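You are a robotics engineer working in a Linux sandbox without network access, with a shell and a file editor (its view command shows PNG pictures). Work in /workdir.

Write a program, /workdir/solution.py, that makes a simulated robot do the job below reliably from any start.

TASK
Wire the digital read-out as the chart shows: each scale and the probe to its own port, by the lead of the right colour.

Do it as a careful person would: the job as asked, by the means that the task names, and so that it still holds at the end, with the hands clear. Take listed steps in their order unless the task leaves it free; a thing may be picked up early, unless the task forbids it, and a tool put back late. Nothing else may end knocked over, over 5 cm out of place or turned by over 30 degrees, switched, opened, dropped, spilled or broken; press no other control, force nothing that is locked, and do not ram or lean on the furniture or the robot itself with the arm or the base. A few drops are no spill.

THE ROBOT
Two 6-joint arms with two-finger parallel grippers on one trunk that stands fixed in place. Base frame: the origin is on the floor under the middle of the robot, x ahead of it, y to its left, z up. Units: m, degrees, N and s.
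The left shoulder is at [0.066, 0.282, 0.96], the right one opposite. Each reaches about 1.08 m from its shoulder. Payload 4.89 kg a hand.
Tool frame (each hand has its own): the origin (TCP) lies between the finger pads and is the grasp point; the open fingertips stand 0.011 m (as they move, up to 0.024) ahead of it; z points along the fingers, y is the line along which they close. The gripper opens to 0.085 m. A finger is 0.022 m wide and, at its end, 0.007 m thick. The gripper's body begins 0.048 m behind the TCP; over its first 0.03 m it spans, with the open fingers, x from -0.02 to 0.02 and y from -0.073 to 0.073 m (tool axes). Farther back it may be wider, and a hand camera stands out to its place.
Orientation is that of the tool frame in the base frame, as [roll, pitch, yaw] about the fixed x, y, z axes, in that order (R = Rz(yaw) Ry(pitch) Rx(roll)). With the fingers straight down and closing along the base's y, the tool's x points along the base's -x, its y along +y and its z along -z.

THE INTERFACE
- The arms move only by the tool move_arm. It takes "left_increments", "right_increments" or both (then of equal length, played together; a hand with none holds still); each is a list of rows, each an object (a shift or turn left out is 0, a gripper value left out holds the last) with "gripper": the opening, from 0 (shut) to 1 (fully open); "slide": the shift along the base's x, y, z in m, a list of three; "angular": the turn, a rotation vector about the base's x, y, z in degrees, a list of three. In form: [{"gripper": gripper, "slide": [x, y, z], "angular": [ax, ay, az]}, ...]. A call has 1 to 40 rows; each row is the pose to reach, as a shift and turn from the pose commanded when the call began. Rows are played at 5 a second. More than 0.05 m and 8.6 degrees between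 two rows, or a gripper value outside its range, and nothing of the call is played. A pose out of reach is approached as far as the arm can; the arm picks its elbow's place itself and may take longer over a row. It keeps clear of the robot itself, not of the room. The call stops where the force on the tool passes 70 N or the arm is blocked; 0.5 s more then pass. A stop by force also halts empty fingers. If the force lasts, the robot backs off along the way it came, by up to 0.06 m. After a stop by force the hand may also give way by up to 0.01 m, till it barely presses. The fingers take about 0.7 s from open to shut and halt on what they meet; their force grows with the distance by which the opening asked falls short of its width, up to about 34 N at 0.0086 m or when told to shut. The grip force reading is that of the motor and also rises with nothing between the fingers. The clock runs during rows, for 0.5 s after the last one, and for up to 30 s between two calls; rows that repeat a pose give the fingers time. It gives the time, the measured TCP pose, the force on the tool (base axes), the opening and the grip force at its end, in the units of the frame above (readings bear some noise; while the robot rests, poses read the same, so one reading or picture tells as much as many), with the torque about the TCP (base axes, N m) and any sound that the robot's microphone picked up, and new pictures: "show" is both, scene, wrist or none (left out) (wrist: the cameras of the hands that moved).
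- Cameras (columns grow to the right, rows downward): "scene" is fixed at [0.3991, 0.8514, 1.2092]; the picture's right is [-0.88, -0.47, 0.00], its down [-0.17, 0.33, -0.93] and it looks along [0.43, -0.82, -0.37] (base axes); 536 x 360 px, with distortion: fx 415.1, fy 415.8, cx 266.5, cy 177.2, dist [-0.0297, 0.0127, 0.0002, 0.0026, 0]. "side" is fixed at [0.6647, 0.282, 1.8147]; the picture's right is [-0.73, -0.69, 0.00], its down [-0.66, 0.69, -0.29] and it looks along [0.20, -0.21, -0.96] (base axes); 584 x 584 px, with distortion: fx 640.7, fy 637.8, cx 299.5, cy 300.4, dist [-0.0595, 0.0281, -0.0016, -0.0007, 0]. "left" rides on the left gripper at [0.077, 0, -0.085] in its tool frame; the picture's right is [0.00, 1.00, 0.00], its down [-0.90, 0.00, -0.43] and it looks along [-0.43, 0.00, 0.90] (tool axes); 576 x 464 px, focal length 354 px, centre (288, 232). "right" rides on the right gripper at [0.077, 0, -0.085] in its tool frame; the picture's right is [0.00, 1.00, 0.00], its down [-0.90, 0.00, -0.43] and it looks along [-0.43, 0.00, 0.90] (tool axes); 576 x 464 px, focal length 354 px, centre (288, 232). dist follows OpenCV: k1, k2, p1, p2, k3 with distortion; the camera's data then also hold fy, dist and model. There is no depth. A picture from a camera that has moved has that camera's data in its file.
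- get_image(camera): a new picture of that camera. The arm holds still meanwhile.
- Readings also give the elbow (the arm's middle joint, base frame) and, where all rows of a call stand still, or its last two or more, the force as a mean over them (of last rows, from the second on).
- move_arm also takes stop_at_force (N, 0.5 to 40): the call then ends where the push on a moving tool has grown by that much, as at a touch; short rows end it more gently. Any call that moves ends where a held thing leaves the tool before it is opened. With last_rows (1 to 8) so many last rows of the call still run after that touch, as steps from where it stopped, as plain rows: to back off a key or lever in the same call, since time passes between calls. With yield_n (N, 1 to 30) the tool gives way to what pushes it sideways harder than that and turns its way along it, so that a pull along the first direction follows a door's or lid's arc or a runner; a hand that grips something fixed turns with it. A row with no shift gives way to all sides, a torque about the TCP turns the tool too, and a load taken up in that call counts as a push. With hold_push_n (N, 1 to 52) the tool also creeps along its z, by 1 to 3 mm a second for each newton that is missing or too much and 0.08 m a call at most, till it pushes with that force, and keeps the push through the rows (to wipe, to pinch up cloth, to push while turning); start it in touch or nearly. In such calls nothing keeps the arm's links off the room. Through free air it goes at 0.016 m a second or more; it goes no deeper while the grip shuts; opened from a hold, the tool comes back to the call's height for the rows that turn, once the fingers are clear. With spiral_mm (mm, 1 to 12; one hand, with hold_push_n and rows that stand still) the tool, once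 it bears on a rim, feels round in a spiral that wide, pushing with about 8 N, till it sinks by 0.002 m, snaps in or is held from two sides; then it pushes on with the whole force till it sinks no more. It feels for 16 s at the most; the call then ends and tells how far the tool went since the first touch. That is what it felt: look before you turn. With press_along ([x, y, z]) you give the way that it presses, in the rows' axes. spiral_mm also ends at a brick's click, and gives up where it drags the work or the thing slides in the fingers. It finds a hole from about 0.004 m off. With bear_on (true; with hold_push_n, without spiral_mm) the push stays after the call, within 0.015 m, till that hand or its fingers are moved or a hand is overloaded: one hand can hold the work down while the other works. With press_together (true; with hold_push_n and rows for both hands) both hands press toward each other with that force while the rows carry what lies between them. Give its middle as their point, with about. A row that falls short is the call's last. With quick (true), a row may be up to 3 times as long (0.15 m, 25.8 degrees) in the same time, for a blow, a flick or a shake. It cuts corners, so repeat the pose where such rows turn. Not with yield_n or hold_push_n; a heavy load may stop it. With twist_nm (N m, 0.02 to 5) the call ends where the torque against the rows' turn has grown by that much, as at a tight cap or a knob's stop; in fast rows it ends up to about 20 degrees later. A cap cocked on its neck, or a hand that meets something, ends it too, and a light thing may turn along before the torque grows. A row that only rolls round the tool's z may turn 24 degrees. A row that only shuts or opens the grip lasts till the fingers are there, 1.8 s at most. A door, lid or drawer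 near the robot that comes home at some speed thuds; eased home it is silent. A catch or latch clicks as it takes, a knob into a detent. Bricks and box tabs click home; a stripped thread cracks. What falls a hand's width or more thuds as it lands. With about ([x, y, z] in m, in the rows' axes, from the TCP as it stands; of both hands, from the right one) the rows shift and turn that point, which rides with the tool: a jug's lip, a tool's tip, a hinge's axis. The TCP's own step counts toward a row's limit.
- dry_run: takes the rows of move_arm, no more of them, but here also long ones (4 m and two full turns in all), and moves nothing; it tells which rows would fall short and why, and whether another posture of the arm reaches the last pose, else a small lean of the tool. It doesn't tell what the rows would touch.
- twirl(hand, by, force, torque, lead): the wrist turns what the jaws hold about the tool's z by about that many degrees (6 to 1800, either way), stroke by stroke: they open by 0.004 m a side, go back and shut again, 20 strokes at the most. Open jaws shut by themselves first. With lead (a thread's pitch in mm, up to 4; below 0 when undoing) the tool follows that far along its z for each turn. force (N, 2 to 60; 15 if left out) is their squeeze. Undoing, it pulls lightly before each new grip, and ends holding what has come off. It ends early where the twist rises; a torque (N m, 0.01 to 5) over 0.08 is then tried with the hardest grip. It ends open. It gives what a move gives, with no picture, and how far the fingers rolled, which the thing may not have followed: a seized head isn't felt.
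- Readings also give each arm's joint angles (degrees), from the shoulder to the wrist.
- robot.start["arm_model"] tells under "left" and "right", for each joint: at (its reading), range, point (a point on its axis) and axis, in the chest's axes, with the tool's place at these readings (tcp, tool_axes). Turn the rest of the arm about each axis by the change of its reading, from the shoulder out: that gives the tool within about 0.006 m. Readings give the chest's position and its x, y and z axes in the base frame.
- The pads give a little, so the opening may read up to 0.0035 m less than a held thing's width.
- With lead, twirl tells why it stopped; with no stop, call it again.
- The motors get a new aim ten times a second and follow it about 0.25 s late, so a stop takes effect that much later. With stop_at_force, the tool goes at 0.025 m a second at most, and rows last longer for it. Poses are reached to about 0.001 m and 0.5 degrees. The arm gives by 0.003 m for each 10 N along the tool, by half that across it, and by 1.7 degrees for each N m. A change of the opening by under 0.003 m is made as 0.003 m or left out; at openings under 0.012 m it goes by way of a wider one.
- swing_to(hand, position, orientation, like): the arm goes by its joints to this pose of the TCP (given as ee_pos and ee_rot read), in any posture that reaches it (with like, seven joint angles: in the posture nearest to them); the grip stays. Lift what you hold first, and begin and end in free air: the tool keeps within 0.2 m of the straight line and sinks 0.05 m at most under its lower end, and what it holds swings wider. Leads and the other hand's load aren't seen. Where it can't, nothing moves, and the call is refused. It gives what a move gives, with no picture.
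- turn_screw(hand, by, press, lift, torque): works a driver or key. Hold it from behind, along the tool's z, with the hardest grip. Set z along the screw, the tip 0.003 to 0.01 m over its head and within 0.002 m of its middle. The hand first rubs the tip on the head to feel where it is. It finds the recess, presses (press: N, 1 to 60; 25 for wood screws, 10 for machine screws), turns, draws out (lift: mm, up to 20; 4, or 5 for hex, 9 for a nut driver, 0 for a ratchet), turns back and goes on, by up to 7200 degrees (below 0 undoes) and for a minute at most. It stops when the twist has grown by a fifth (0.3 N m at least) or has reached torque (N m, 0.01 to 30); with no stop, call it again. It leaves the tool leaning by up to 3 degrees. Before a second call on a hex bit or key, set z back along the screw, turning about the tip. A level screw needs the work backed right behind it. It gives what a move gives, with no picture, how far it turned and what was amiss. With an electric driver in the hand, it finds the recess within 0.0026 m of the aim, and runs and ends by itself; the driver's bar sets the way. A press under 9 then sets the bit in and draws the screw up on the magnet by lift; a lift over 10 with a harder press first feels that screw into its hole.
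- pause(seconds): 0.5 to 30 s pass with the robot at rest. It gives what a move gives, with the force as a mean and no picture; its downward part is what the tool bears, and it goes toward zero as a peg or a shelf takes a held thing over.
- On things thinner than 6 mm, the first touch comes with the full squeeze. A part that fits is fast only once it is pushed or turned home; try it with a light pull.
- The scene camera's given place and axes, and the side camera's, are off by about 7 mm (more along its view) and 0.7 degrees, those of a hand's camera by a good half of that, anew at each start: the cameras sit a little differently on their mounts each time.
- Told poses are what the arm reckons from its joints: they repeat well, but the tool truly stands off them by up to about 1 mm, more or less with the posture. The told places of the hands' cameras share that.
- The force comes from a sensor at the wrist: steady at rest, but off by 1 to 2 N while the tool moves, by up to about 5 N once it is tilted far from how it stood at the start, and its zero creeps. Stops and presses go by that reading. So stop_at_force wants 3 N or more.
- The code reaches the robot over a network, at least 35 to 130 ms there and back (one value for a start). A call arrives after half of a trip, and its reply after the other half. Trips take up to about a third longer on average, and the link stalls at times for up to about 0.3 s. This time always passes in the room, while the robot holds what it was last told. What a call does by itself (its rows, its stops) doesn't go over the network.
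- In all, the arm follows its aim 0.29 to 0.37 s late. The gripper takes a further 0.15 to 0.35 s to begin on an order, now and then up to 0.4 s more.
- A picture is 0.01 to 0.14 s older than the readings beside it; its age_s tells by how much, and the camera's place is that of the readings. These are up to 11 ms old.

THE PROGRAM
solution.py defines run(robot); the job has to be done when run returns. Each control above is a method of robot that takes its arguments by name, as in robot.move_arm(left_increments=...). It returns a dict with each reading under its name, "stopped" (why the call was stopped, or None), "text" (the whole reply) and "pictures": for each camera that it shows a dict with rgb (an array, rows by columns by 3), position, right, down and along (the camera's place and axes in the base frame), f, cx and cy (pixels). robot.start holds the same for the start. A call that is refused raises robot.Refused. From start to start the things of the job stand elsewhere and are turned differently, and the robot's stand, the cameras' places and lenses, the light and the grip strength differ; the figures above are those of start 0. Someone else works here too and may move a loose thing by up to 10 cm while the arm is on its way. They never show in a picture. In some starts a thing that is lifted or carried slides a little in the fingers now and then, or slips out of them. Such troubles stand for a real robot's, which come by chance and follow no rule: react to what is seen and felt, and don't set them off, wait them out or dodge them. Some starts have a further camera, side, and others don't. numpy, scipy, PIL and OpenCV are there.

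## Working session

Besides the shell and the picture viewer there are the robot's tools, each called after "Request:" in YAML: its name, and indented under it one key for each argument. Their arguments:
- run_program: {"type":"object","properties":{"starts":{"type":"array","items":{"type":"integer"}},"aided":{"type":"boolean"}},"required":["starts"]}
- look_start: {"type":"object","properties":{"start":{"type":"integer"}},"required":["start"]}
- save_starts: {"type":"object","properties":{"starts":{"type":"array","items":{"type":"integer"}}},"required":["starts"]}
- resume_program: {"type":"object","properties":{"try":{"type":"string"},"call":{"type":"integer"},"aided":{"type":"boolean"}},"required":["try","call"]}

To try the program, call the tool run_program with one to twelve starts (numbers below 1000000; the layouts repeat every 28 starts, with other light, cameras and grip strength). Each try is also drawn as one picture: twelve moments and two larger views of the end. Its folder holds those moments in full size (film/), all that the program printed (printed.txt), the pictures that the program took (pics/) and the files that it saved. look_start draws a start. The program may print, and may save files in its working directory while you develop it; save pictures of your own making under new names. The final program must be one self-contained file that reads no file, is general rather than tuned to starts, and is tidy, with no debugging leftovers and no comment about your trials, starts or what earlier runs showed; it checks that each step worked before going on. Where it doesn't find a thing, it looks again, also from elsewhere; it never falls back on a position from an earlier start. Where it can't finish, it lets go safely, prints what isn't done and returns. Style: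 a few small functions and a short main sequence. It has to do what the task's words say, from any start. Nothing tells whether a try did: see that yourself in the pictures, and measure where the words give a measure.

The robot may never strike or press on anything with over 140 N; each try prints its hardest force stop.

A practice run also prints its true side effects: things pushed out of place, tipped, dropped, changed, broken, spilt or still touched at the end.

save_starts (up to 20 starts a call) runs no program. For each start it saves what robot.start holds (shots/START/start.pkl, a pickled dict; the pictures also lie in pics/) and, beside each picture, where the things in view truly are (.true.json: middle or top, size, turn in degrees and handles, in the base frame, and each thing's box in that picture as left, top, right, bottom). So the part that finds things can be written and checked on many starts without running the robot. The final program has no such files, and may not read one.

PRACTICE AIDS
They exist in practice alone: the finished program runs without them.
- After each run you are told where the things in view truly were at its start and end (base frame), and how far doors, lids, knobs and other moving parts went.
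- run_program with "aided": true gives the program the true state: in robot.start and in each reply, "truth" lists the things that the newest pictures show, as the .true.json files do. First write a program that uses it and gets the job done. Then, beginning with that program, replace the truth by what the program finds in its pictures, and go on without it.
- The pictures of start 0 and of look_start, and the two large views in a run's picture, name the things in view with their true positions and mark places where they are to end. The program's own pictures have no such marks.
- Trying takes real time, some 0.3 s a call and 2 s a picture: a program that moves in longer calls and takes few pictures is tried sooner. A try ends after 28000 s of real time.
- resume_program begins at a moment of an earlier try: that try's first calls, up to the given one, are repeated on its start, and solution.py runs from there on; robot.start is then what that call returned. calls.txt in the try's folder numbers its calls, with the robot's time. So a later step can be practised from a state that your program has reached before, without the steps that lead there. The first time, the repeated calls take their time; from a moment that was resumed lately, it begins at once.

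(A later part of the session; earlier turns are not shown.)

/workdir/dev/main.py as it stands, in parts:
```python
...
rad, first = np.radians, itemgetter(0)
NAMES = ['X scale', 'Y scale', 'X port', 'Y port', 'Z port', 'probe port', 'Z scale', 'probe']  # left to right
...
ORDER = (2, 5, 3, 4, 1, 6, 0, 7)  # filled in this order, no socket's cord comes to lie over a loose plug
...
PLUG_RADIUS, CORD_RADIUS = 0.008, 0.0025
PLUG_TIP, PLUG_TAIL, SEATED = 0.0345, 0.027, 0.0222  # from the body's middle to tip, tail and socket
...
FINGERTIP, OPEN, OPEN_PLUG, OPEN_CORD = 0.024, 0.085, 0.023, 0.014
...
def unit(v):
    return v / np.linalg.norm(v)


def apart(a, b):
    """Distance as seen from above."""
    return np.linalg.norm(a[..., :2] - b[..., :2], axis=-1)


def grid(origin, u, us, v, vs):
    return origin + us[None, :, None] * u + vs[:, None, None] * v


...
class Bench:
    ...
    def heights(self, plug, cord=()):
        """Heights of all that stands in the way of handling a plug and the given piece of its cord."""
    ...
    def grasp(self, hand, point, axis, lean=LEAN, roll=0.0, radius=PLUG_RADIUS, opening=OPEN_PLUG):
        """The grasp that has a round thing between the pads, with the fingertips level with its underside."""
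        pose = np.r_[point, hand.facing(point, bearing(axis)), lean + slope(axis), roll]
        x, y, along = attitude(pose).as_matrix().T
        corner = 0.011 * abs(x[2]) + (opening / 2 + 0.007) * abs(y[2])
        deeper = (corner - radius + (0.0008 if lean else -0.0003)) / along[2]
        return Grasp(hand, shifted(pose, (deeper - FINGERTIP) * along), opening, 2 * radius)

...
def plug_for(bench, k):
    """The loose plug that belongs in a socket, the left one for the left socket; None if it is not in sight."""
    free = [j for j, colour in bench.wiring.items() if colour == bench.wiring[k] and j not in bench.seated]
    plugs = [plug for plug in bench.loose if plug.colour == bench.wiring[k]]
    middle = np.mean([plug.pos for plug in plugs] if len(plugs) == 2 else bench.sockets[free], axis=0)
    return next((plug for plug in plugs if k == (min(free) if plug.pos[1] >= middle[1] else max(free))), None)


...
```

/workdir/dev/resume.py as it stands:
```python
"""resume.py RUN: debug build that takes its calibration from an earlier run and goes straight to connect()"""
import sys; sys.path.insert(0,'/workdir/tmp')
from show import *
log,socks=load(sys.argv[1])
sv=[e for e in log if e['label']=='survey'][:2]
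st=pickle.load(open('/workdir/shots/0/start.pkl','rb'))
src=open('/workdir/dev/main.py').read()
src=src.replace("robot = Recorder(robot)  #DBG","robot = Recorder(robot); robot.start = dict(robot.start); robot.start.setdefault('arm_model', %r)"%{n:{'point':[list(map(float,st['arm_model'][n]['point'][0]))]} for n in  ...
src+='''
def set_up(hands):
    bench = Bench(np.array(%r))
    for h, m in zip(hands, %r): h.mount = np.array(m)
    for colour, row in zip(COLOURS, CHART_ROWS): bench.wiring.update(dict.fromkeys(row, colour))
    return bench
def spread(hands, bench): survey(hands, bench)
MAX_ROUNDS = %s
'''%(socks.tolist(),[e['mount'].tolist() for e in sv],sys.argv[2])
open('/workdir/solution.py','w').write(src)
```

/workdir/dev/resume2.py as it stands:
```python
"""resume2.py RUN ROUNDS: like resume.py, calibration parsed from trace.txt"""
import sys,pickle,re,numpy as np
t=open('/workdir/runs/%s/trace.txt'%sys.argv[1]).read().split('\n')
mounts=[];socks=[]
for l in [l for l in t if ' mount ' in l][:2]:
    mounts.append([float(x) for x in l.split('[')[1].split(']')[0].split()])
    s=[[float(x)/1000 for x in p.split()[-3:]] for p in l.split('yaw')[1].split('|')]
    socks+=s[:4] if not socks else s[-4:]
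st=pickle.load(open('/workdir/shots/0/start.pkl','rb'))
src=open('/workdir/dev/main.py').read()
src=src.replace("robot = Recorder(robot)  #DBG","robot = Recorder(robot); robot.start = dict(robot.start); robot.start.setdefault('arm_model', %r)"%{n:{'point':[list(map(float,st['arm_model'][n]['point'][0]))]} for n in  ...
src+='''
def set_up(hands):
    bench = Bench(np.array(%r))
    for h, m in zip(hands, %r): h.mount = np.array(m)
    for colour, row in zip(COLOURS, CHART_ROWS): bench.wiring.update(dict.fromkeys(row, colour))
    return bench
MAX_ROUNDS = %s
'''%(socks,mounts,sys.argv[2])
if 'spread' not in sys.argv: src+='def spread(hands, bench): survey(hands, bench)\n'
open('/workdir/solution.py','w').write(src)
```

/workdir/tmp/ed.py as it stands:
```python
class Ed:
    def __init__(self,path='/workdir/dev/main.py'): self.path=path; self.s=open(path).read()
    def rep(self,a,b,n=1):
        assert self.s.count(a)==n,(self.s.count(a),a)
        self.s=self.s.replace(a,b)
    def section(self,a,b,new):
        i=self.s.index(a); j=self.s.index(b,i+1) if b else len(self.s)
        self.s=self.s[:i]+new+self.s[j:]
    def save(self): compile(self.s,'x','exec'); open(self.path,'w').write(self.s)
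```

View /workdir/tmp/a.png

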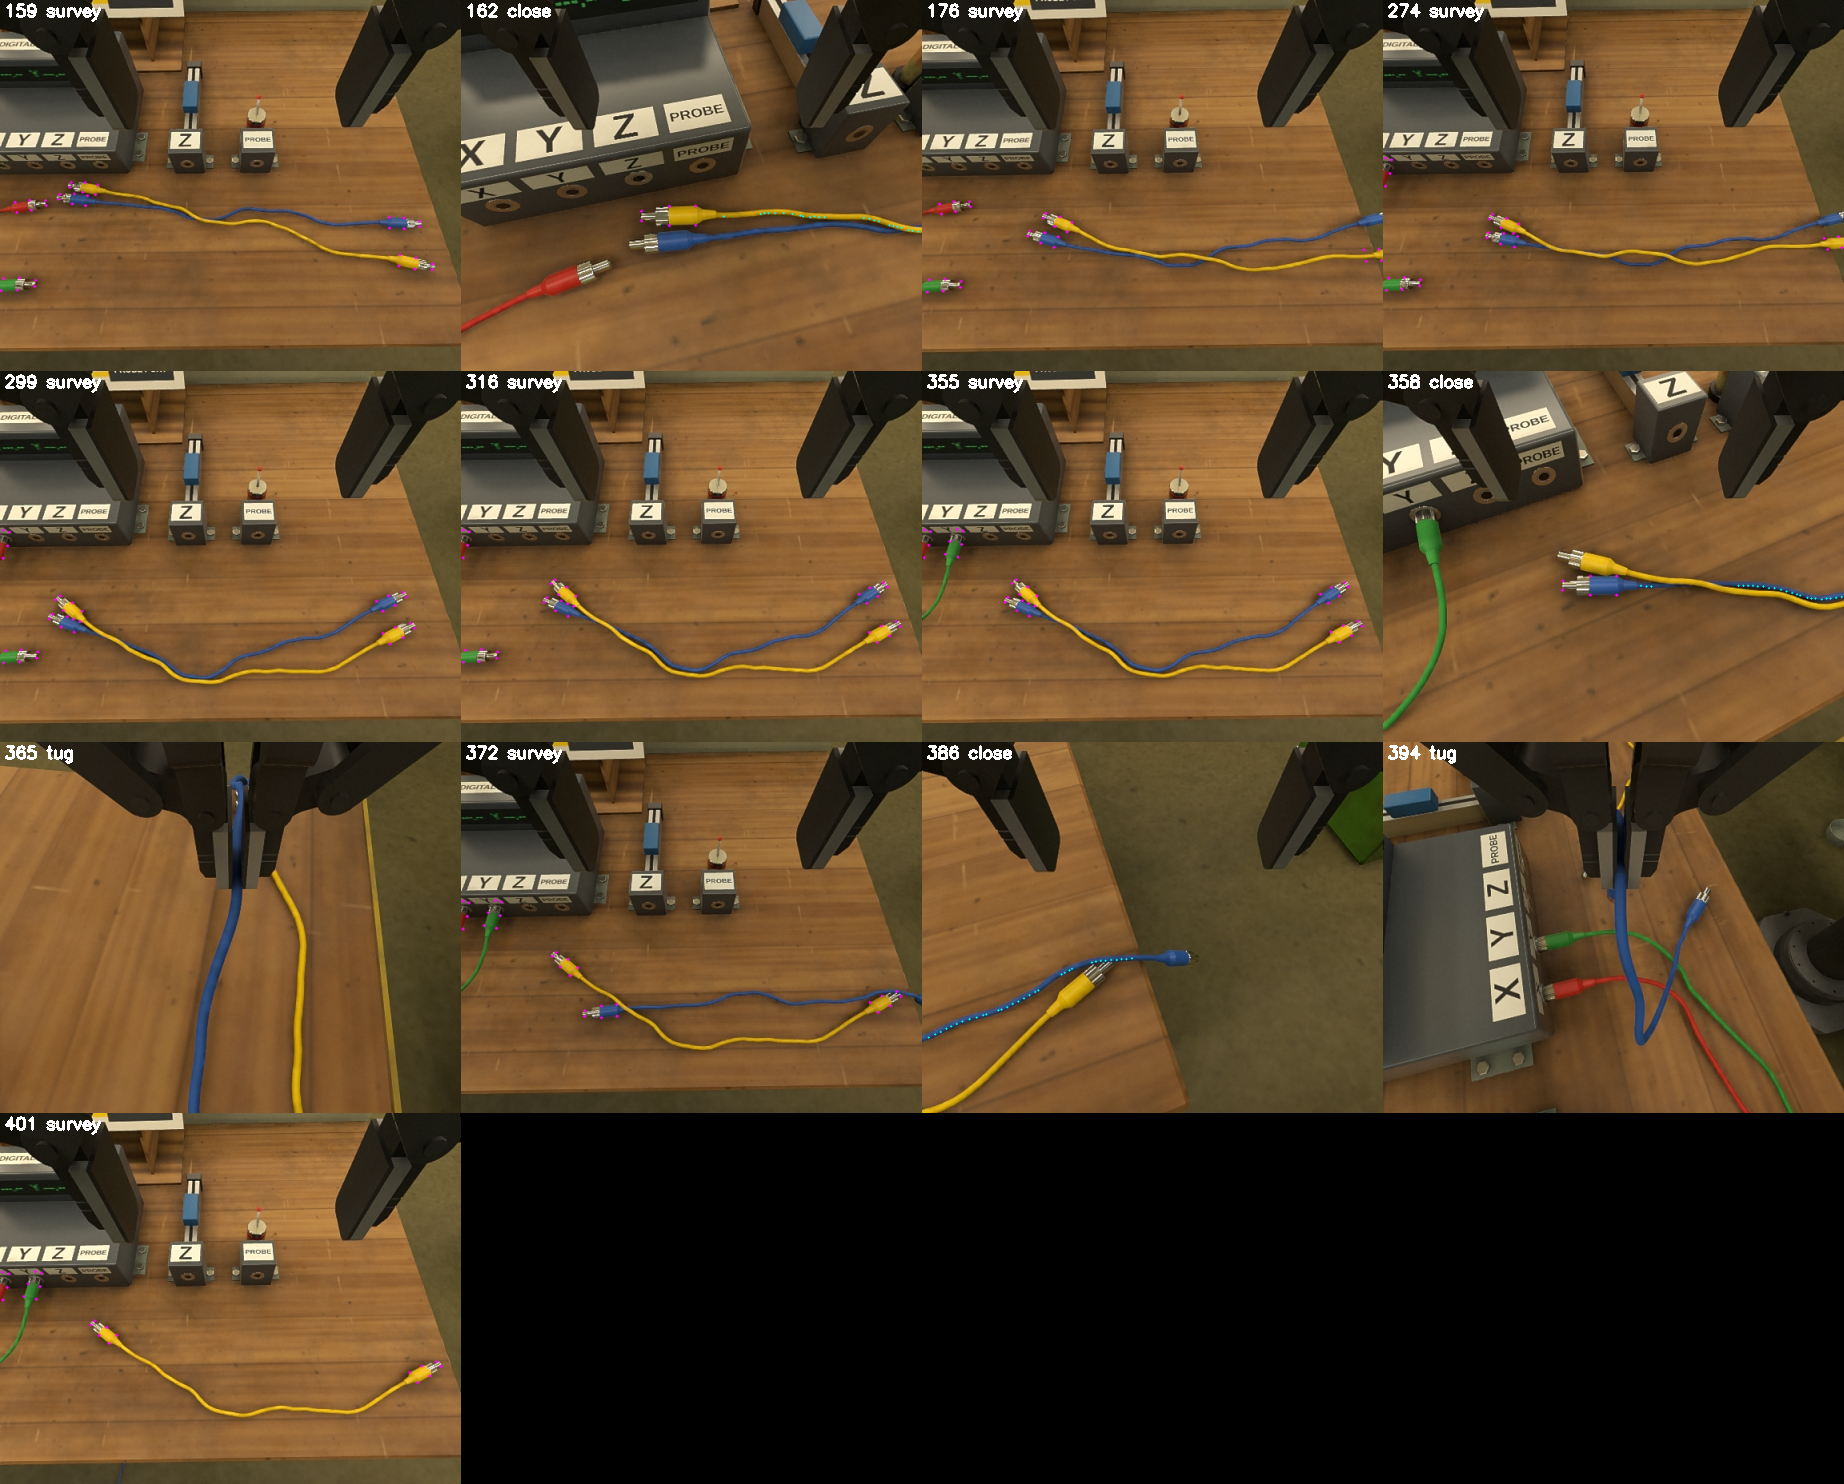

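```bash
cd /workdir && cp dev/main.py dev/v5.py && cat > tmp/e22.py <<'EOF'
import sys; sys.path.insert(0,'/workdir/tmp')
from ed import Ed
e=Ed()
e.rep('PLUG_RADIUS, CORD_RADIUS = 0.008, 0.0025','PLUG_RADIUS, PIN_RADIUS, CORD_RADIUS = 0.008, 0.004, 0.0025')
e.rep('''        for other in self.loose + list(self.seated.values()):
            if other.colour != plug.colour or apart(other.pos, plug.pos) > 0.03:
                cells = self.cells(grid(other.pos, other.axis, np.arange(-0.018, PLUG_TIP, 0.0007),
                                        np.cross(Z, other.axis), np.arange(-0.008, 0.0081, 0.0007)))
                heights[cells] = np.maximum(heights[cells], other.pos[2] + PLUG_RADIUS - self.level)
''','''        for other, (front, radius) in product([*self.loose, *self.seated.values()],
                                              [(SEATED, PLUG_RADIUS), (PLUG_TIP, PIN_RADIUS)]):
            if other.colour != plug.colour or apart(other.pos, plug.pos) > 0.03:
                cells = self.cells(grid(other.pos, other.axis, np.arange(-0.018, front, 0.0007),
                                        np.cross(Z, other.axis), np.linspace(-radius, radius, 24)))
                heights[cells] = np.maximum(heights[cells], other.pos[2] + radius - self.level)
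''')
e.section('def plug_for(', 'def tug_grasps(', '''def plug_for(bench, k):
    """The loose plug that belongs in a socket, a lead's left end in its left socket; None if it is not in sight."""
    free = [j for j, colour in bench.wiring.items() if colour == bench.wiring[k] and j not in bench.seated]
    plugs = bench.loose_ends(bench.wiring[k])
    cord = bench.points[bench.leads[bench.wiring[k]] > 0] if len(plugs) < 2 else []
    for plug in plugs:
        middle = np.mean([*cord, *(end.pos for end in plugs)], axis=0)
        if k == (min(free) if plug.pos[1] >= middle[1] else max(free)):
            return plug


''')
e.rep('''    def cord_end(self, colour):''','''    def loose_ends(self, colour):
        return [plug for plug in self.loose if plug.colour == colour]

    def cord_end(self, colour):''')
e.rep('''for d in (0, 0.008, -0.008, 0.016) if in_sight]
''','''for d in (0, 0.008, -0.008, 0.016) if in_sight]
    places += [(plug.pos + d * flat, flat, rad(roll), PIN_RADIUS, OPEN_CORD)
               for d in (PLUG_TIP + 0.002, PLUG_TIP + 0.005) for roll in (0, 10, -10, 20, -20) if in_sight]
''')
e.rep('"""The grasps on a plug in sight and along its cord that have room for the fingers, the nearest first."""',
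      '"""The grasps with room for the fingers: on the body of a plug in sight, on its pin, then along its cord."""')
e.rep('''    if apart(held, plug.pos) > 0.1:  # held this far back, the plug can only be dragged after the hand
        plug, target = plug._replace(pos=held), held + 0.08 * unit(held - plug.pos) - 0.05 * bench.ahead
''','''    if apart(held, plug.pos) > 0.1:  # held this far back, the lead can only be shifted as a whole
        shift = 0.08 * unit(held - plug.pos)
        stays_on = all(bench.top[bench.cells(end.pos + 1.3 * shift)] for end in bench.loose_ends(plug.colour))
        plug, target = plug._replace(pos=held), held + (shift if stays_on else -shift) - 0.05 * bench.ahead
''')
e.rep('''    plugs = [plug for plug in bench.loose if plug.colour == colour and apart(plug.pos, away_from) > 0.35]
''','''    plugs = [plug for plug in bench.loose_ends(colour) if apart(plug.pos, away_from) > 0.35]
''')
e.rep('''        anchor = next((plug.pos for plug in bench.seated.values() if plug.colour == end.colour), bench.sockets[k])
''','''        nearest = bench.sockets[apart(bench.sockets, end.pos).argmin()]
        anchor = next((plug.pos for plug in bench.seated.values() if plug.colour == end.colour), nearest)
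''')
e.rep('''def tug_grasps(''','''def next_to_fill(bench, tries):
    """The next empty socket. One that keeps failing waits, and a lost plug waits till its lead is plugged in."""
    def rank(k):
        return bool(bench.loose_ends(bench.wiring[k])) and not plug_for(bench, k), tries[k] // 3

    return min((k for k in ORDER if k not in bench.seated), key=rank)


def tug_grasps(''')
e.rep('''    """Fill the sockets until a last close look finds all plugs home; one that keeps failing waits for the others."""
''','''    """Fill the sockets until a last close look finds all plugs home."""
''')
e.rep('''        if empty := [k for k in ORDER if k not in bench.seated]:
            k = min(empty, key=lambda k: tries[k] // 3)
''','''        if len(bench.seated) < len(NAMES):
            k = next_to_fill(bench, tries)
''')
e.save()
EOF
python tmp/e22.py && python dev/resume2.py 031_start77 5 spread && grep -v '#DBG' dev/main.py | awk 'length>120'
```

```text
(no output)
```

Request:
resume_program:
  try: "031_start77"
  call: 159

```text
start 77: the program ran to its end; ended at 1024 s after 355 calls; force stops 0; side effects: none; picture: runs/032_start77/film.png
truly, at the start (base frame, m): red lead middle [0.749, 0.08, 0.744]; red plug middle [0.712, 0.336, 0.748], turned -174.0 degrees; red plug middle [0.827, -0.166, 0.748], turned 21.0 degrees; green lead middle [0.666, 0.006, 0.743]; green plug middle [0.669, 0.265, 0.748], turned 0.0 degrees; green plug middle [0.662, -0.253, 0.748], turned 178.0 degrees; blue lead middle [0.811, 0.004, 0.743]; blue plug middle [0.816, 0.261, 0.748], turned 179.0 degrees; blue plug middle [0.811, -0.254, 0.748], turned -2.0 degrees; yellow lead middle [0.757, -0.129, 0.744]; yellow plug middle [0.82, 0.123, 0.748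], turned -149.0 degrees; yellow plug middle [0.7, -0.382, 0.748], turned -12.0 degrees
truly, at the end (base frame, m): red lead middle [0.706, 0.225, 0.749]; red plug middle [0.718, 0.475, 0.748], turned -9.0 degrees; red plug middle [0.83, 0.058, 0.774], turned 90.0 degrees; green lead middle [0.693, 0.101, 0.755]; green plug middle [0.83, 0.195, 0.774], turned -85.0 degrees; green plug middle [0.83, 0.006, 0.774], turned 92.0 degrees; blue lead middle [0.705, -0.225, 0.752]; blue plug middle [0.83, -0.046, 0.774], turned 90.0 degrees; blue plug middle [0.716, -0.476, 0.748], turned 12.0 degrees; yellow lead middle [0.699, -0.257, 0.75]; yellow plug middle [0.83, -0.098, 0.774], turned -89.0 degrees; yellow plug middle [0.7, -0.505, 0.748], turned -173.0 degrees
Not finished, too many tries. No plug is home in: X scale, Z scale, probe.
```

```bash
cd /workdir && grep -v "step\|relaxed" runs/032_start77/trace.txt | cut -c1-170 | head -70; python tmp/show.py 032_start77 4 0.7 close tug n=0-200
```

```text
survey #3 #4  r(-127,535,94) r(-59,44,-81) g(-186,522,86) g(-176,26,-88) b(-49,-43,81) b(-92,-536,-93) y(-150,-536,-102) y(-30,-55,79)
job right y(-30,-55,79) -> in
   close #7
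   tug at 0 mm, roll 0, by [-34.  74.] 0.0
   gripped 4.4 off [-0.5 -0.3  0.5] [-0.1, -0.2, 0.6] 35.9
survey #20 #21  r(-127,534,94) r(-59,44,-81) g(-176,26,-89) g(-187,522,85) b(-41,19,70) b(-116,-457,-71) y(-156,-465,-83) y(-28,6,60)
job right y(-156,-465,-83) -> out
   close #24
   tug at 0 mm, roll 0, by [  4. -69.] 0.0
   gripped 15.2 off [-0.5 -0.4  0.5] [0.1, 0.2, 1.2] 35.5
survey #37 #38  r(-127,534,94) r(-59,45,-81) g(-187,522,85) g(-176,26,-88) b(-41,19,70) b(-116,-457,-71) y(-154,-535,-86) y(-50,-54,73)
job right b(-116,-457,-71) -> out
   close #41
   tug at 0 mm, roll 0, by [ 24. -76.] 0.0
   gripped 15.6 off [ 0.3 -0.2  0.6] [-0.2, 0.0, 1.3] 35.7
survey #54 #55  r(-127,534,94) r(-60,44,-82) g(-176,26,-89) g(-187,522,85) b(-65,-55,73) b(-93,-540,-67) y(-149,-536,-90) y(-46,-54,70)
job right b(-65,-55,73) -> in
   close #58
   tug at 0 mm, roll 0, by [-47.  81.] 0.0
   ~ 61 right [ 0.714 -0.431  0.763  1.342  0.     0.   ] [ 0.714 -0.431  0.764  1.342  0.     0.   ] [0.1, -0.1, 1.1] stopped in row 12 (right hand): the force on the to
   gripped 4.0 off [-0.3  0.2  0.3] [0.0, -0.3, 1.0] 35.7
survey #71 #72  r(-127,534,93) r(-60,44,-82) g(-176,26,-88) g(-187,522,85) b(-136,-474,-45) b(-66,-59,82) y(-149,-535,-90) y(-46,-53,63)
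job left r(-60,44,-82) -> in
   close #75
   tug at 3 mm, roll 10, by [-44. -26.] 0.0
   gripped 15.6 off [ 0.3 -0.1  0.2] [0.1, -0.2, 1.5] 35.7
survey #88 #89  r(-125,512,93) r(-103,17,-84) g(-176,26,-88) g(-187,522,86) b(-137,-474,-45) b(-66,-59,82) y(-149,-535,-91) y(-45,-53,63)
job right b(-66,-59,82) -> in
   close #92
   tug at 37 mm, roll 20, by [-74.  16.] 0.0
   gripped 0.0 off [-0.   0.3  2.5] [-0.8, 0.2, 5.0] 28.9
   PICK FAILED #97
survey #102 #103  r(-103,17,-84) r(-125,512,93) g(-187,522,85) g(-176,26,-89) b(-137,-474,-45) b(-65,-59,79) y(-150,-535,-91) y(-44,-54,59)
job right y(-44,-54,59) -> in
   close #106
   tug at 62 mm, roll 0, by [-97.  11.] 0.0
   gripped 4.0 off [ 0.3 -0.1  0.3] [0.0, -0.6, 1.2] 36.5
survey #119 #120  r(-103,16,-84) r(-125,511,92) g(-176,26,-89) g(-187,521,85) b(-134,-460,-35) b(-148,-48,61) y(-143,-492,-75) y(-128,-50,42)
job left red -> hold
   close #123
   gripped 16.0 off [ 0.3 -0.3  0.8] [0.6, -0.4, 2.0] 35.4
job right b(-134,-460,-35) -> out
   close #129
   tug at 37 mm, roll 0, by [ 41. -86.] 0.0
   gripped 8.8 off [-0.3  0.1 -0.3] [0.3, -0.1, 1.0] 35.8
survey #144 #145  r(-124,512,91) r(-103,17,-84) g(-176,26,-89) g(-187,522,85) b(-91,-548,-40) b(-164,-84,81) y(-125,-49,54) y(-143,-493,-65)
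job left r(-103,17,-84) -> 2
   close #148
   refit 0.93 [-0.2  0.2  0.2] pitch 0.9 yaw -0.3 #150
   gripped 16.0 off [ 0.5 -0.1  0.4] [0.2, 0.1, 0.9] 36.1
   in hand 0.88 -1.1 #155
   in hand 0.86 -1.1 #159
   push 12 short 8.4 [-4.7  0.3  1.3]
   push 30 short -3.5
   seat 2 score 0.93 [-0.5 -0.   0. ] #179
survey #182 #183 2 r(-126,485,80) g(-176,26,-88) g(-187,522,85) b(-91,-548,-40) b(-164,-84,80) y(-124,-48,54) y(-143,-493,-65)
job right y(-124,-48,54) -> 5
   close #186
   refit 0.93 [-0.7  0.   1.6] pitch -1.9 yaw -0.7 #188
   gripped 16.0 off [-0.1  0.1 -0.2] [0.2, 0.0, 1.2] 35.5
   in hand 0.89 -0.9 #193
   in hand 0.92 -0.7 #197
   push 12 short 6.8 [-4.6  0.6  1.8]
   push 30 short -4.0
   seat 5 score 0.92 [-1.2 -0.2  0. ] #217
survey #220 #221 25 r(-126,485,80) g(-186,522,85) g(-176,26,-89) b(-162,-84,80) b(-93,-557,-54)
survey #224 #225 25 r(-126,485,80) g(-176,26,-89) g(-186,522,85) b(-161,-84,80) b(-93,-557,-54)
survey #228 #229 25 r(-126,485,80) g(-176,26,-89) g(-186,522,85) b(-161,-84,80) b(-93,-557,-54)
job left g(-176,26,-89) -> 3
   close #232
18
```

View /workdir/tmp/a.png

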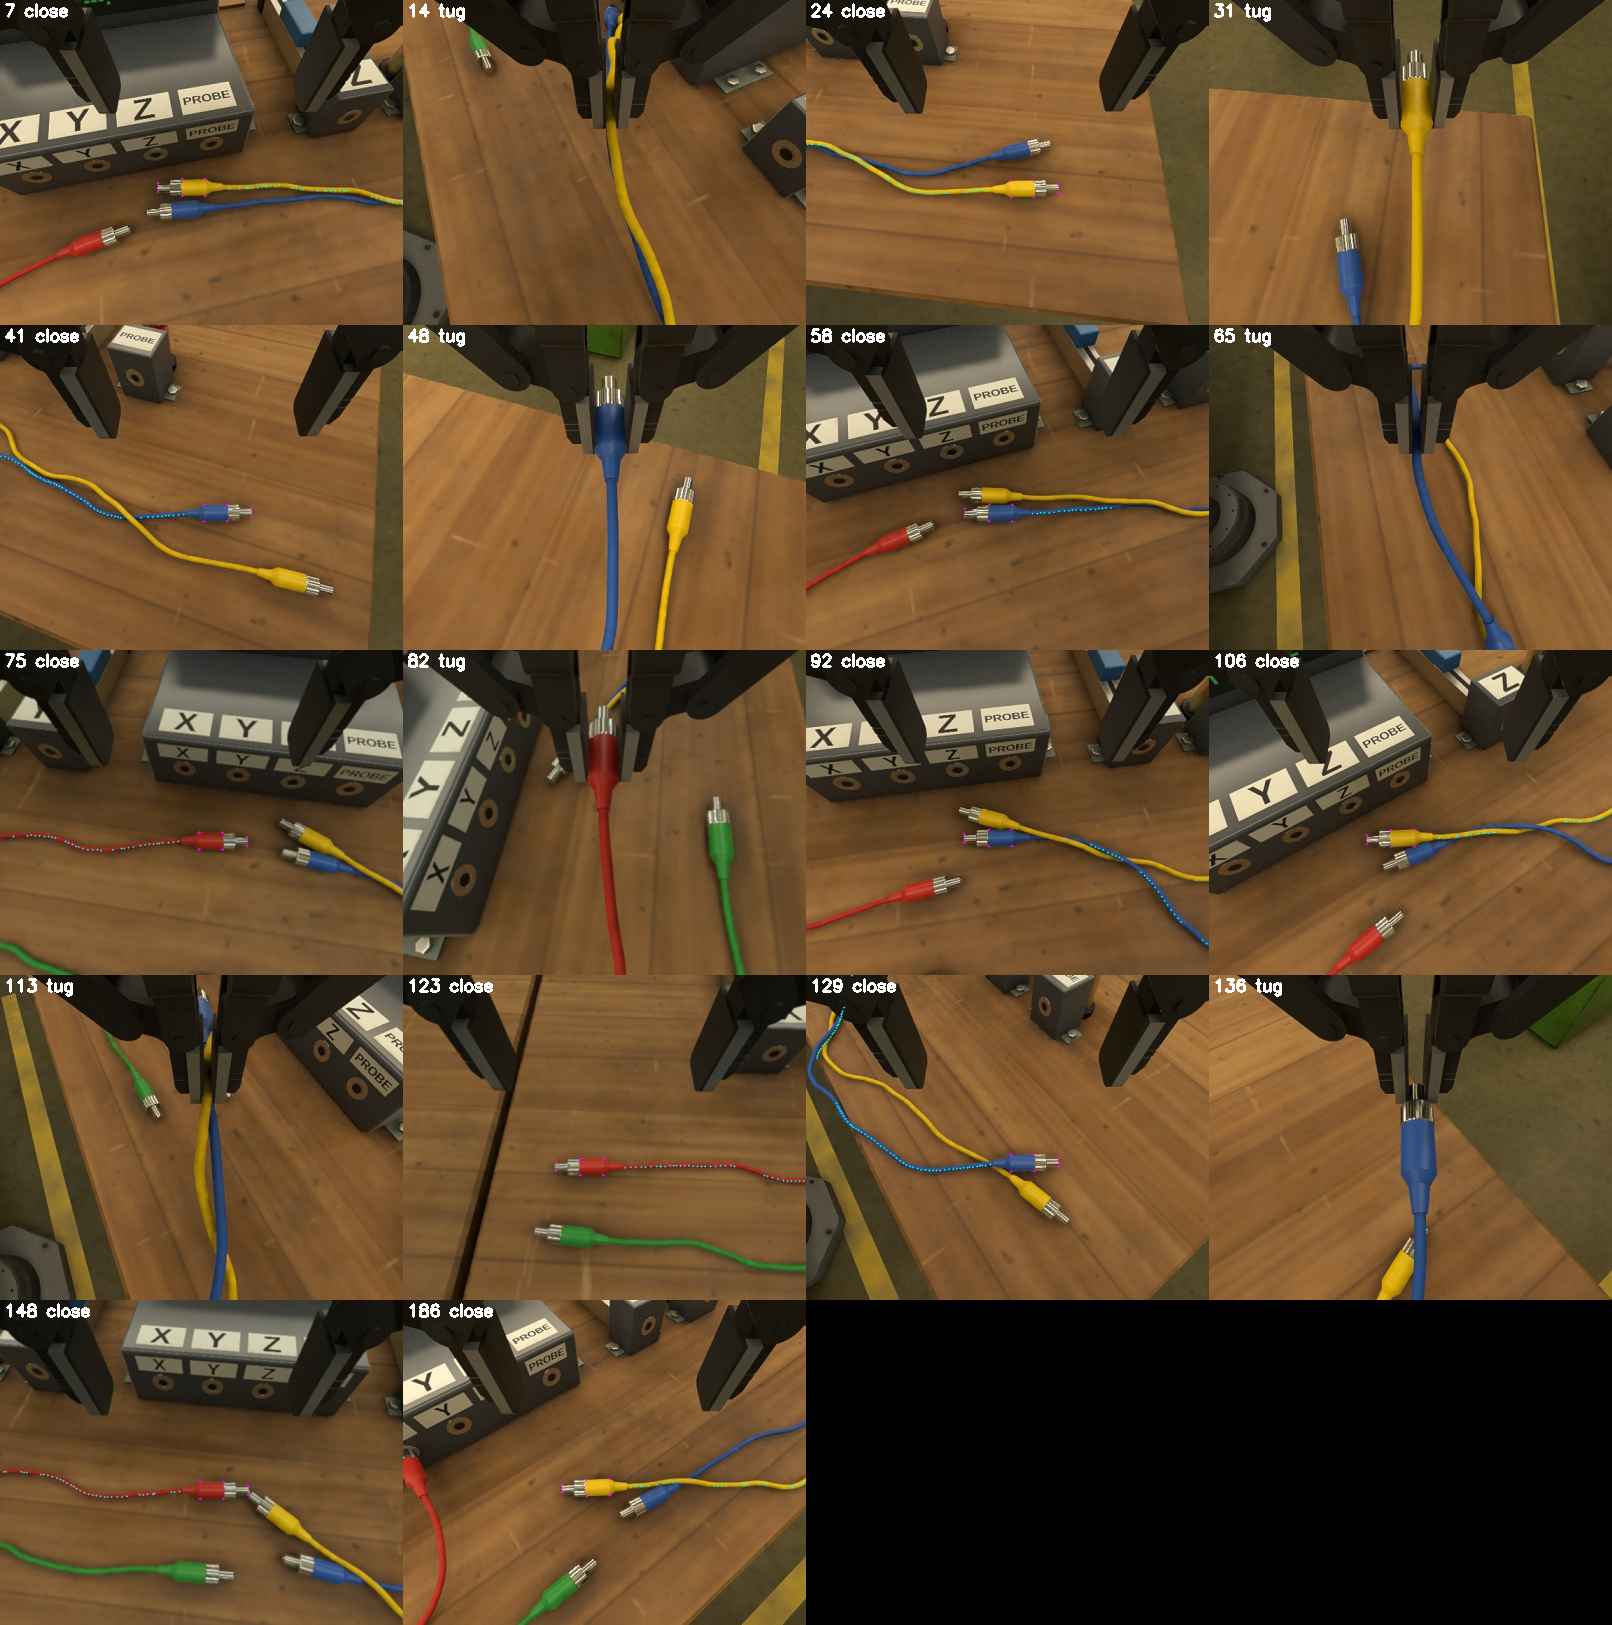

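```bash
cd /workdir && grep -v "step\|relaxed" runs/032_start77/trace.txt | cut -c1-170 | sed -n 68,110p; python tmp/show.py 032_start77 3 1.0 97 221 229 268 351 352
```

```text
survey #228 #229 25 r(-126,485,80) g(-176,26,-89) g(-186,522,85) b(-161,-84,80) b(-93,-557,-54)
job left g(-176,26,-89) -> 3
   close #232
   refit 0.92 [-0.4  0.3  0.4] pitch 0.3 yaw -0.4 #234
   gripped 16.0 off [0.2 0.  0.5] [0.9, 0.6, 1.5] 36.1
   in hand 0.89 -1.0 #239
   in hand 0.86 -0.9 #243
   push 12 short 8.7 [-4.7  0.6  1.1]
   push 30 short -4.5
   seat 3 score 0.91 [-0.7 -0.   0. ] #263
survey #266 #267 235 r(-126,485,80) g(-191,427,88) b(-162,-84,81) b(-93,-557,-54)
survey #270 #271 235 r(-126,485,80) g(-191,427,88) b(-161,-84,80) b(-93,-557,-54)
survey #274 #275 235 r(-126,485,80) g(-191,427,88) b(-161,-84,80) b(-93,-557,-54)
job right b(-161,-84,80) -> 4
   close #278
   refit 0.91 [ 0.7  0.4 -1.8] pitch 1.8 yaw 0.6 #280
   gripped 15.6 off [-0.  -0.1  0.5] [0.0, 0.5, 1.3] 36.1
   in hand 0.87 -1.4 #285
   in hand 0.77 -1.7 #289
   push 12 short 6.7 [-5.8 -0.3  2.5]
   push 30 short -4.9
   seat 4 score 0.88 [-0.4 -0.4  0. ] #311
survey #314 #315 2345 r(-126,484,80) g(-191,427,88) b(-129,-446,-79) y(-144,-475,-84)
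job left g(-191,427,88) -> 1
   close #318
   refit 0.92 [-0.2 -0.2  0.3] pitch 1.7 yaw 0.7 #320
   gripped 16.0 off [ 0.2 -0.2  0.3] [0.8, -0.5, 0.4] 35.6
   in hand 0.90 -1.4 #325
   in hand 0.86 -1.9 #329
   push 12 short 8.5 [-4.1 -0.3  1.9]
   push 30 short -4.0
   seat 1 score 0.92 [-0.2 -0.2  0. ] #349
survey #352 #353 12345 r(-126,485,80) b(-129,-446,-79) y(-144,-475,-84)
Not finished, too many tries. No plug is home in: X scale, Z scale, probe.
4
```

View /workdir/tmp/a.png

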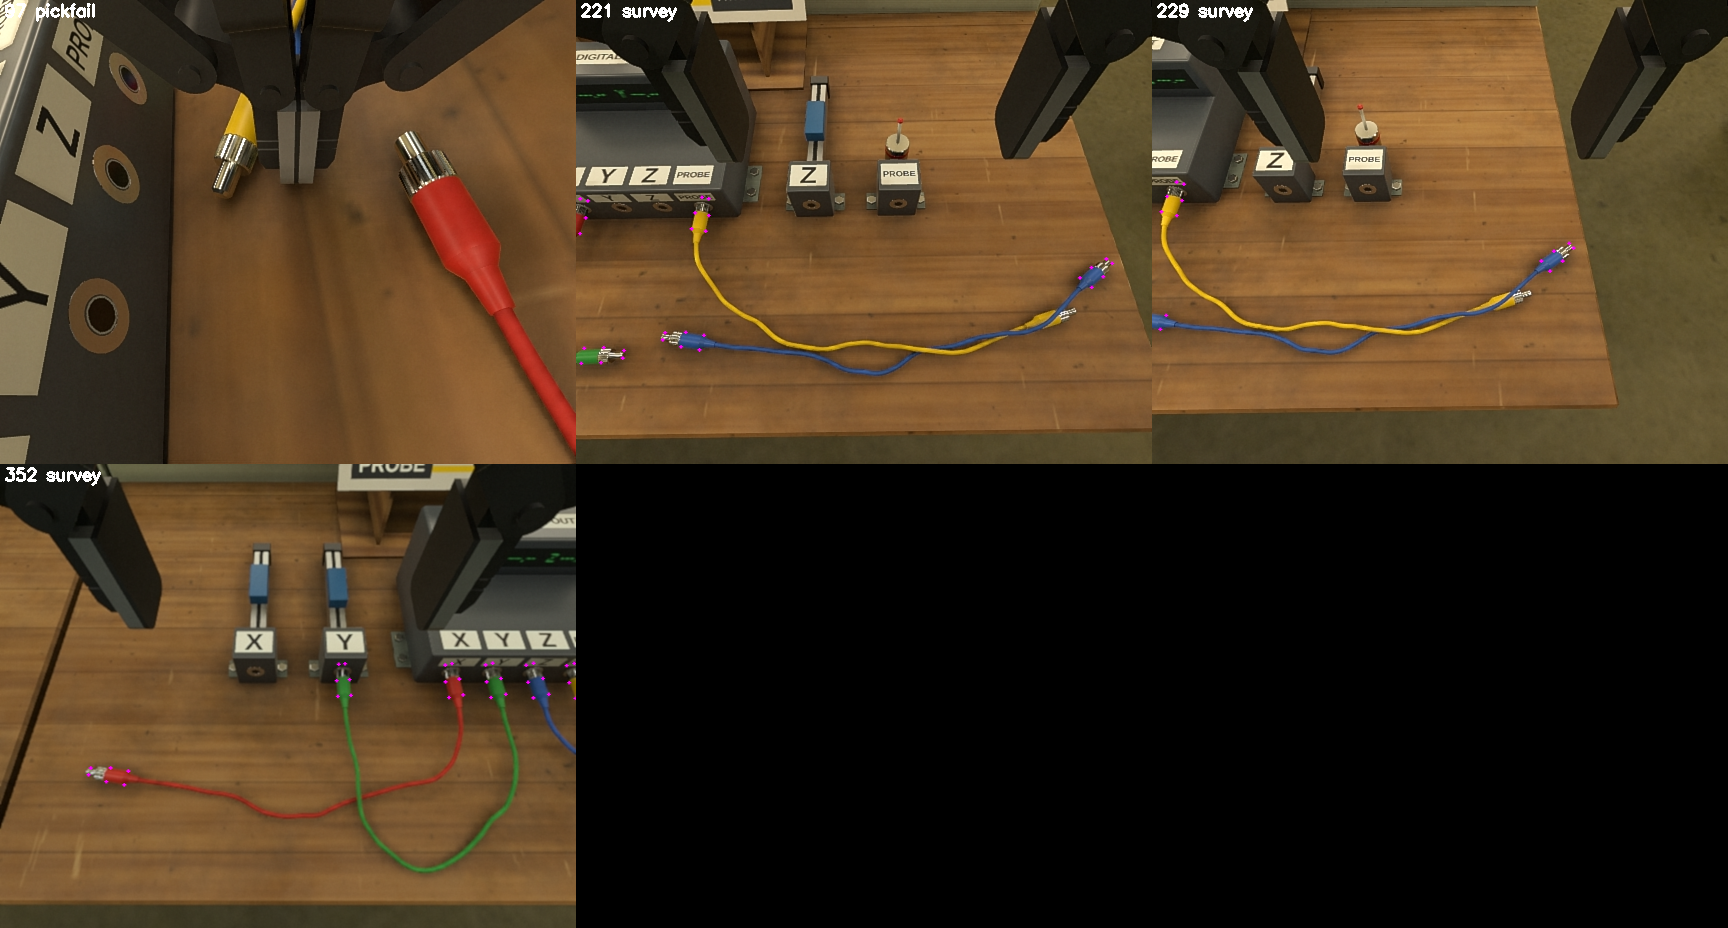

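```bash
cd /workdir && cat > tmp/e23.py <<'EOF'
import sys; sys.path.insert(0,'/workdir/tmp')
from ed import Ed
e=Ed()
e.rep("places += [(plug.pos + d * flat, flat, rad(roll), PIN_RADIUS, OPEN_CORD)","places += [(plug.pos + d * flat - (PLUG_RADIUS - PIN_RADIUS) * Z, flat, rad(roll), PIN_RADIUS, OPEN_CORD)")
e.rep('''            options.append((tries[k, outer] - 3 * outer - 0.5 * clear - out, plug, k, outer, target))
''','''            nearest = min((apart(grasp.pose, plug.pos) for grasp in tug_grasps(hand, bench, plug)), default=0.5)
            options.append((tries[k, outer] - 3 * outer - 0.5 * clear + 2 * nearest - out, plug, k, outer, target))
''')
e.save()
EOF
python tmp/e23.py && python dev/resume2.py 031_start77 7 && grep -v '#DBG' dev/main.py | awk 'length>120'
```

```text
(no output)
```

Request:
resume_program:
  try: "031_start77"
  call: 355

```text
start 77: the program ran to its end; ended at 1160 s after 240 calls; force stops 0; side effects: none; picture: runs/033_start77/film.png
truly, at the start (base frame, m): red lead middle [0.749, 0.08, 0.744]; red plug middle [0.712, 0.336, 0.748], turned -174.0 degrees; red plug middle [0.827, -0.166, 0.748], turned 21.0 degrees; green lead middle [0.666, 0.006, 0.743]; green plug middle [0.669, 0.265, 0.748], turned 0.0 degrees; green plug middle [0.662, -0.253, 0.748], turned 178.0 degrees; blue lead middle [0.811, 0.004, 0.743]; blue plug middle [0.816, 0.261, 0.748], turned 179.0 degrees; blue plug middle [0.811, -0.254, 0.748], turned -2.0 degrees; yellow lead middle [0.757, -0.129, 0.744]; yellow plug middle [0.82, 0.123, 0.748], turned -149.0 degrees; yellow plug middle [0.7, -0.382, 0.748], turned -12.0 degrees
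truly, at the end (base frame, m): red lead middle [0.7, 0.181, 0.755]; red plug middle [0.83, 0.305, 0.774], turned -90.0 degrees; red plug middle [0.83, 0.058, 0.774], turned 97.0 degrees; green lead middle [0.694, 0.102, 0.756]; green plug middle [0.83, 0.195, 0.774], turned -89.0 degrees; green plug middle [0.83, 0.006, 0.774], turned 96.0 degrees; blue lead middle [0.693, -0.139, 0.754]; blue plug middle [0.83, -0.046, 0.774], turned -89.0 degrees; blue plug middle [0.83, -0.235, 0.774], turned -90.0 degrees; yellow lead middle [0.674, -0.243, 0.75]; yellow plug middle [0.83, -0.098, 0.774], turned -88.0 degrees; yellow plug middle [0.674, -0.485, 0.748], turned -167.0 degrees
Not finished, too many tries. No plug is home in: probe.
```

Request:
resume_program:
  try: "031_start77"
  call: 372

```text
start 77: the program ran to its end; ended at 1285 s after 288 calls; force stops 0; side effects: none; picture: runs/034_start77/film.png
truly, at the start (base frame, m): red lead middle [0.749, 0.08, 0.744]; red plug middle [0.712, 0.336, 0.748], turned -174.0 degrees; red plug middle [0.827, -0.166, 0.748], turned 21.0 degrees; green lead middle [0.666, 0.006, 0.743]; green plug middle [0.669, 0.265, 0.748], turned 0.0 degrees; green plug middle [0.662, -0.253, 0.748], turned 178.0 degrees; blue lead middle [0.811, 0.004, 0.743]; blue plug middle [0.816, 0.261, 0.748], turned 179.0 degrees; blue plug middle [0.811, -0.254, 0.748], turned -2.0 degrees; yellow lead middle [0.757, -0.129, 0.744]; yellow plug middle [0.82, 0.123, 0.748], turned -149.0 degrees; yellow plug middle [0.7, -0.382, 0.748], turned -12.0 degrees
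truly, at the end (base frame, m): red lead middle [0.7, 0.181, 0.755]; red plug middle [0.83, 0.305, 0.774], turned -84.0 degrees; red plug middle [0.83, 0.058, 0.774], turned 98.0 degrees; green lead middle [0.694, 0.102, 0.756]; green plug middle [0.83, 0.195, 0.774], turned -89.0 degrees; green plug middle [0.83, 0.006, 0.774], turned 95.0 degrees; blue lead middle [0.677, -0.532, 0.729]; blue plug middle [0.671, -0.289, 0.748], turned 7.0 degrees; blue plug middle [0.677, -0.668, 0.574], turned 173.0 degrees; yellow lead middle [0.703, -0.235, 0.754]; yellow plug middle [0.83, -0.098, 0.774], turned -82.0 degrees; yellow plug middle [0.83, -0.345, 0.774], turned 90.0 degrees
Not finished, too many tries. No plug is home in: Z port, Z scale.
```

```bash
cd /workdir && tmp/brief.sh 033_start77 | cut -c1-200; grep -v "step\|relaxed" runs/034_start77/trace.txt | cut -c1-170 | head -60; python tmp/show.py 034_start77 4 0.7 close tug n=0-130
```

```text
== 033_start77
survey doubts 2 0.8203322448145598 s-0.5 survey doubts 3 0.8424226968163604 s-0.5
r y(-89,-91,50)>5 #13 TUG 37 roll 0 [-28. 74.] 0.0 w8.8
r y(-118,-17,55)>5 #30 h-0.4 h-1.4 p7.1 p-4.6 s-1.2
r b(-111,-89,64)>4 #69 TUG 8 roll 0 [18. 47.] 0.0
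r b(-95,-40,54)>4 #86 h-0.5 h0.5 p7.4 p-4.6 s-0.3
l g(-190,427,89)>1 #125 h-1.0 h-1.5 p6.5 p-4.6 s-0.6
r b(-131,-447,-79)>6 #164 h-0.9 h-1.8 p7.8 p-3.1 s-0.7
l r(-126,485,80)>0 #202 h-0.9 h-1.5 p6.6 p-4.0 s-0.5 Not finished, too many tries. No plug is home
   survey doubts 2 0.8310787192578831
   seat 2 score 0.92 [-0.4  0.2  0. ] #7
   survey doubts 3 0.8457710272732639
   seat 3 score 0.92 [-0.6  0.1  0. ] #10
survey #3 #4 23 r(-126,485,80) g(-191,427,88) b(-157,-163,94) y(-153,-551,-66) y(-91,-94,52)
survey #13 #14 23 r(-126,485,80) g(-190,426,89) b(-157,-164,97) y(-153,-551,-66) y(-91,-94,52)
survey #17 #18 23 r(-126,485,80) g(-190,426,89) b(-157,-162,93) y(-153,-551,-66) y(-91,-94,52)
job right y(-91,-94,52) -> 5
   close #21
   refit 0.93 [ 0.2 -0.2 -0.5] pitch 0.9 yaw 0.4 #23
   gripped 16.0 off [ 0.1  0.  -0.4] [0.4, -0.2, 1.0] 35.7
   in hand 0.89 -0.7 #28
   in hand 0.91 -1.3 #32
   push 12 short 7.5 [-3.8  0.7  0.9]
   push 30 short -3.7
   seat 5 score 0.92 [-1.  -0.3  0. ] #52
survey #55 #56 235 r(-126,485,81) g(-190,427,88) b(-159,-162,98) y(-160,-492,-88)
survey #59 #60 235 r(-126,485,81) g(-190,426,88) b(-159,-163,99) y(-160,-492,-88)
survey #63 #64 235 r(-126,485,81) g(-190,426,88) b(-159,-163,99) y(-160,-492,-88)
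job right b(-159,-163,99) -> 4
   close #67
   tug at 11 mm, roll 20, by [ 67. -12.] 0.0
   gripped 15.6 off [0.8 0.  0.4] [1.4, 1.0, 2.8] 35.5
   ~ 72 right [ 0.676 -0.176  0.849 -1.438  0.     0.35 ] [ 0.676 -0.176  0.781 -1.436  0.     0.353] [0.5, 0.5, 0.8] stopped in row 1 (right hand): the held thing left t
survey #79 #80 235 r(-126,485,81) g(-190,426,88) b(-117,-231,100) y(-160,-498,-90)
survey #83 #84 235 r(-126,485,81) g(-191,427,88) b(-117,-231,99) y(-160,-498,-90)
survey #87 #88 235 r(-126,485,81) g(-191,427,88) b(-117,-231,99) y(-160,-498,-90)
job right b(-117,-231,99) -> 4
   close #91
   refit 0.88 [ 0.5  0.7 -1.7] pitch 3.5 yaw 1.3 #93
   gripped 15.6 off [-0.1  0.1  0.6] [0.3, 0.2, 1.2] 35.4
   in hand 0.89 -1.3 #98
   ~ 100 right [ 0.791 -0.046  0.849  0.     0.262  0.   ] [ 0.758 -0.157  0.848  0.894  0.258 -0.005] [-0.2, -5.1, -0.6] stopped in row 8 (right hand): the force on the 
   BACK
survey #108 #109 235 r(-126,485,81) g(-191,426,89) b(-113,-236,92) y(-109,-493,-75)
survey #112 #113 235 r(-126,485,81) g(-190,426,88) b(-113,-235,92) y(-109,-493,-75)
survey #116 #117 235 r(-126,485,81) g(-190,426,88) b(-113,-235,92) y(-109,-493,-75)
job right b(-113,-235,92) -> 4
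   close #120
   refit 0.88 [ 0.6  0.4 -1.5] pitch 2.5 yaw 0.3 #122
   gripped 15.6 off [0.2 0.  0.1] [0.2, 0.1, 1.1] 35.5
   in hand 0.90 -0.8 #127
   ~ 129 right [ 0.791 -0.046  0.849  0.     0.262  0.   ] [ 0.762 -0.156  0.847  0.757  0.251 -0.01 ] [-0.6, -9.5, -0.9] stopped in row 9 (right hand): the force on the 
   BACK
   ~ 131 right [ 0.73  -0.261  0.849  1.605  0.262  0.   ] [ 0.729 -0.258  0.85   1.595  0.272  0.007] [0.1, 0.8, 0.3] None
survey #137 #138 235 r(-126,485,81) g(-191,427,88) b(-112,-248,83) y(-110,-492,-74)
survey #141 #142 235 r(-126,485,81) g(-190,426,89) b(-112,-248,83) y(-110,-492,-74)
survey #145 #146 235 r(-126,485,81) g(-190,426,89) b(-112,-248,83) y(-110,-492,-74)
job left g(-190,426,89) -> 1
   close #149
   refit 0.92 [-0.3 -0.2  0.3] pitch 0.6 yaw 0.5 #151
   gripped 16.0 off [-0.1 -0.   0.2] [0.9, -1.1, 0.7] 35.4
   in hand 0.89 -1.1 #156
   in hand 0.84 -1.4 #160
   push 12 short 8.8 [-3.3  0.2  2.1]
   push 30 short -3.5
   seat 1 score 0.92 [-0.3 -0.   0. ] #180
survey #183 #184 1235 r(-126,485,80) b(-112,-248,83) y(-110,-492,-74)
survey #187 #188 1235 r(-126,485,80) b(-112,-248,83) y(-110,-492,-74)
survey #191 #192 1235 r(-126,485,80) b(-112,-248,83) y(-110,-492,-74)
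5
```

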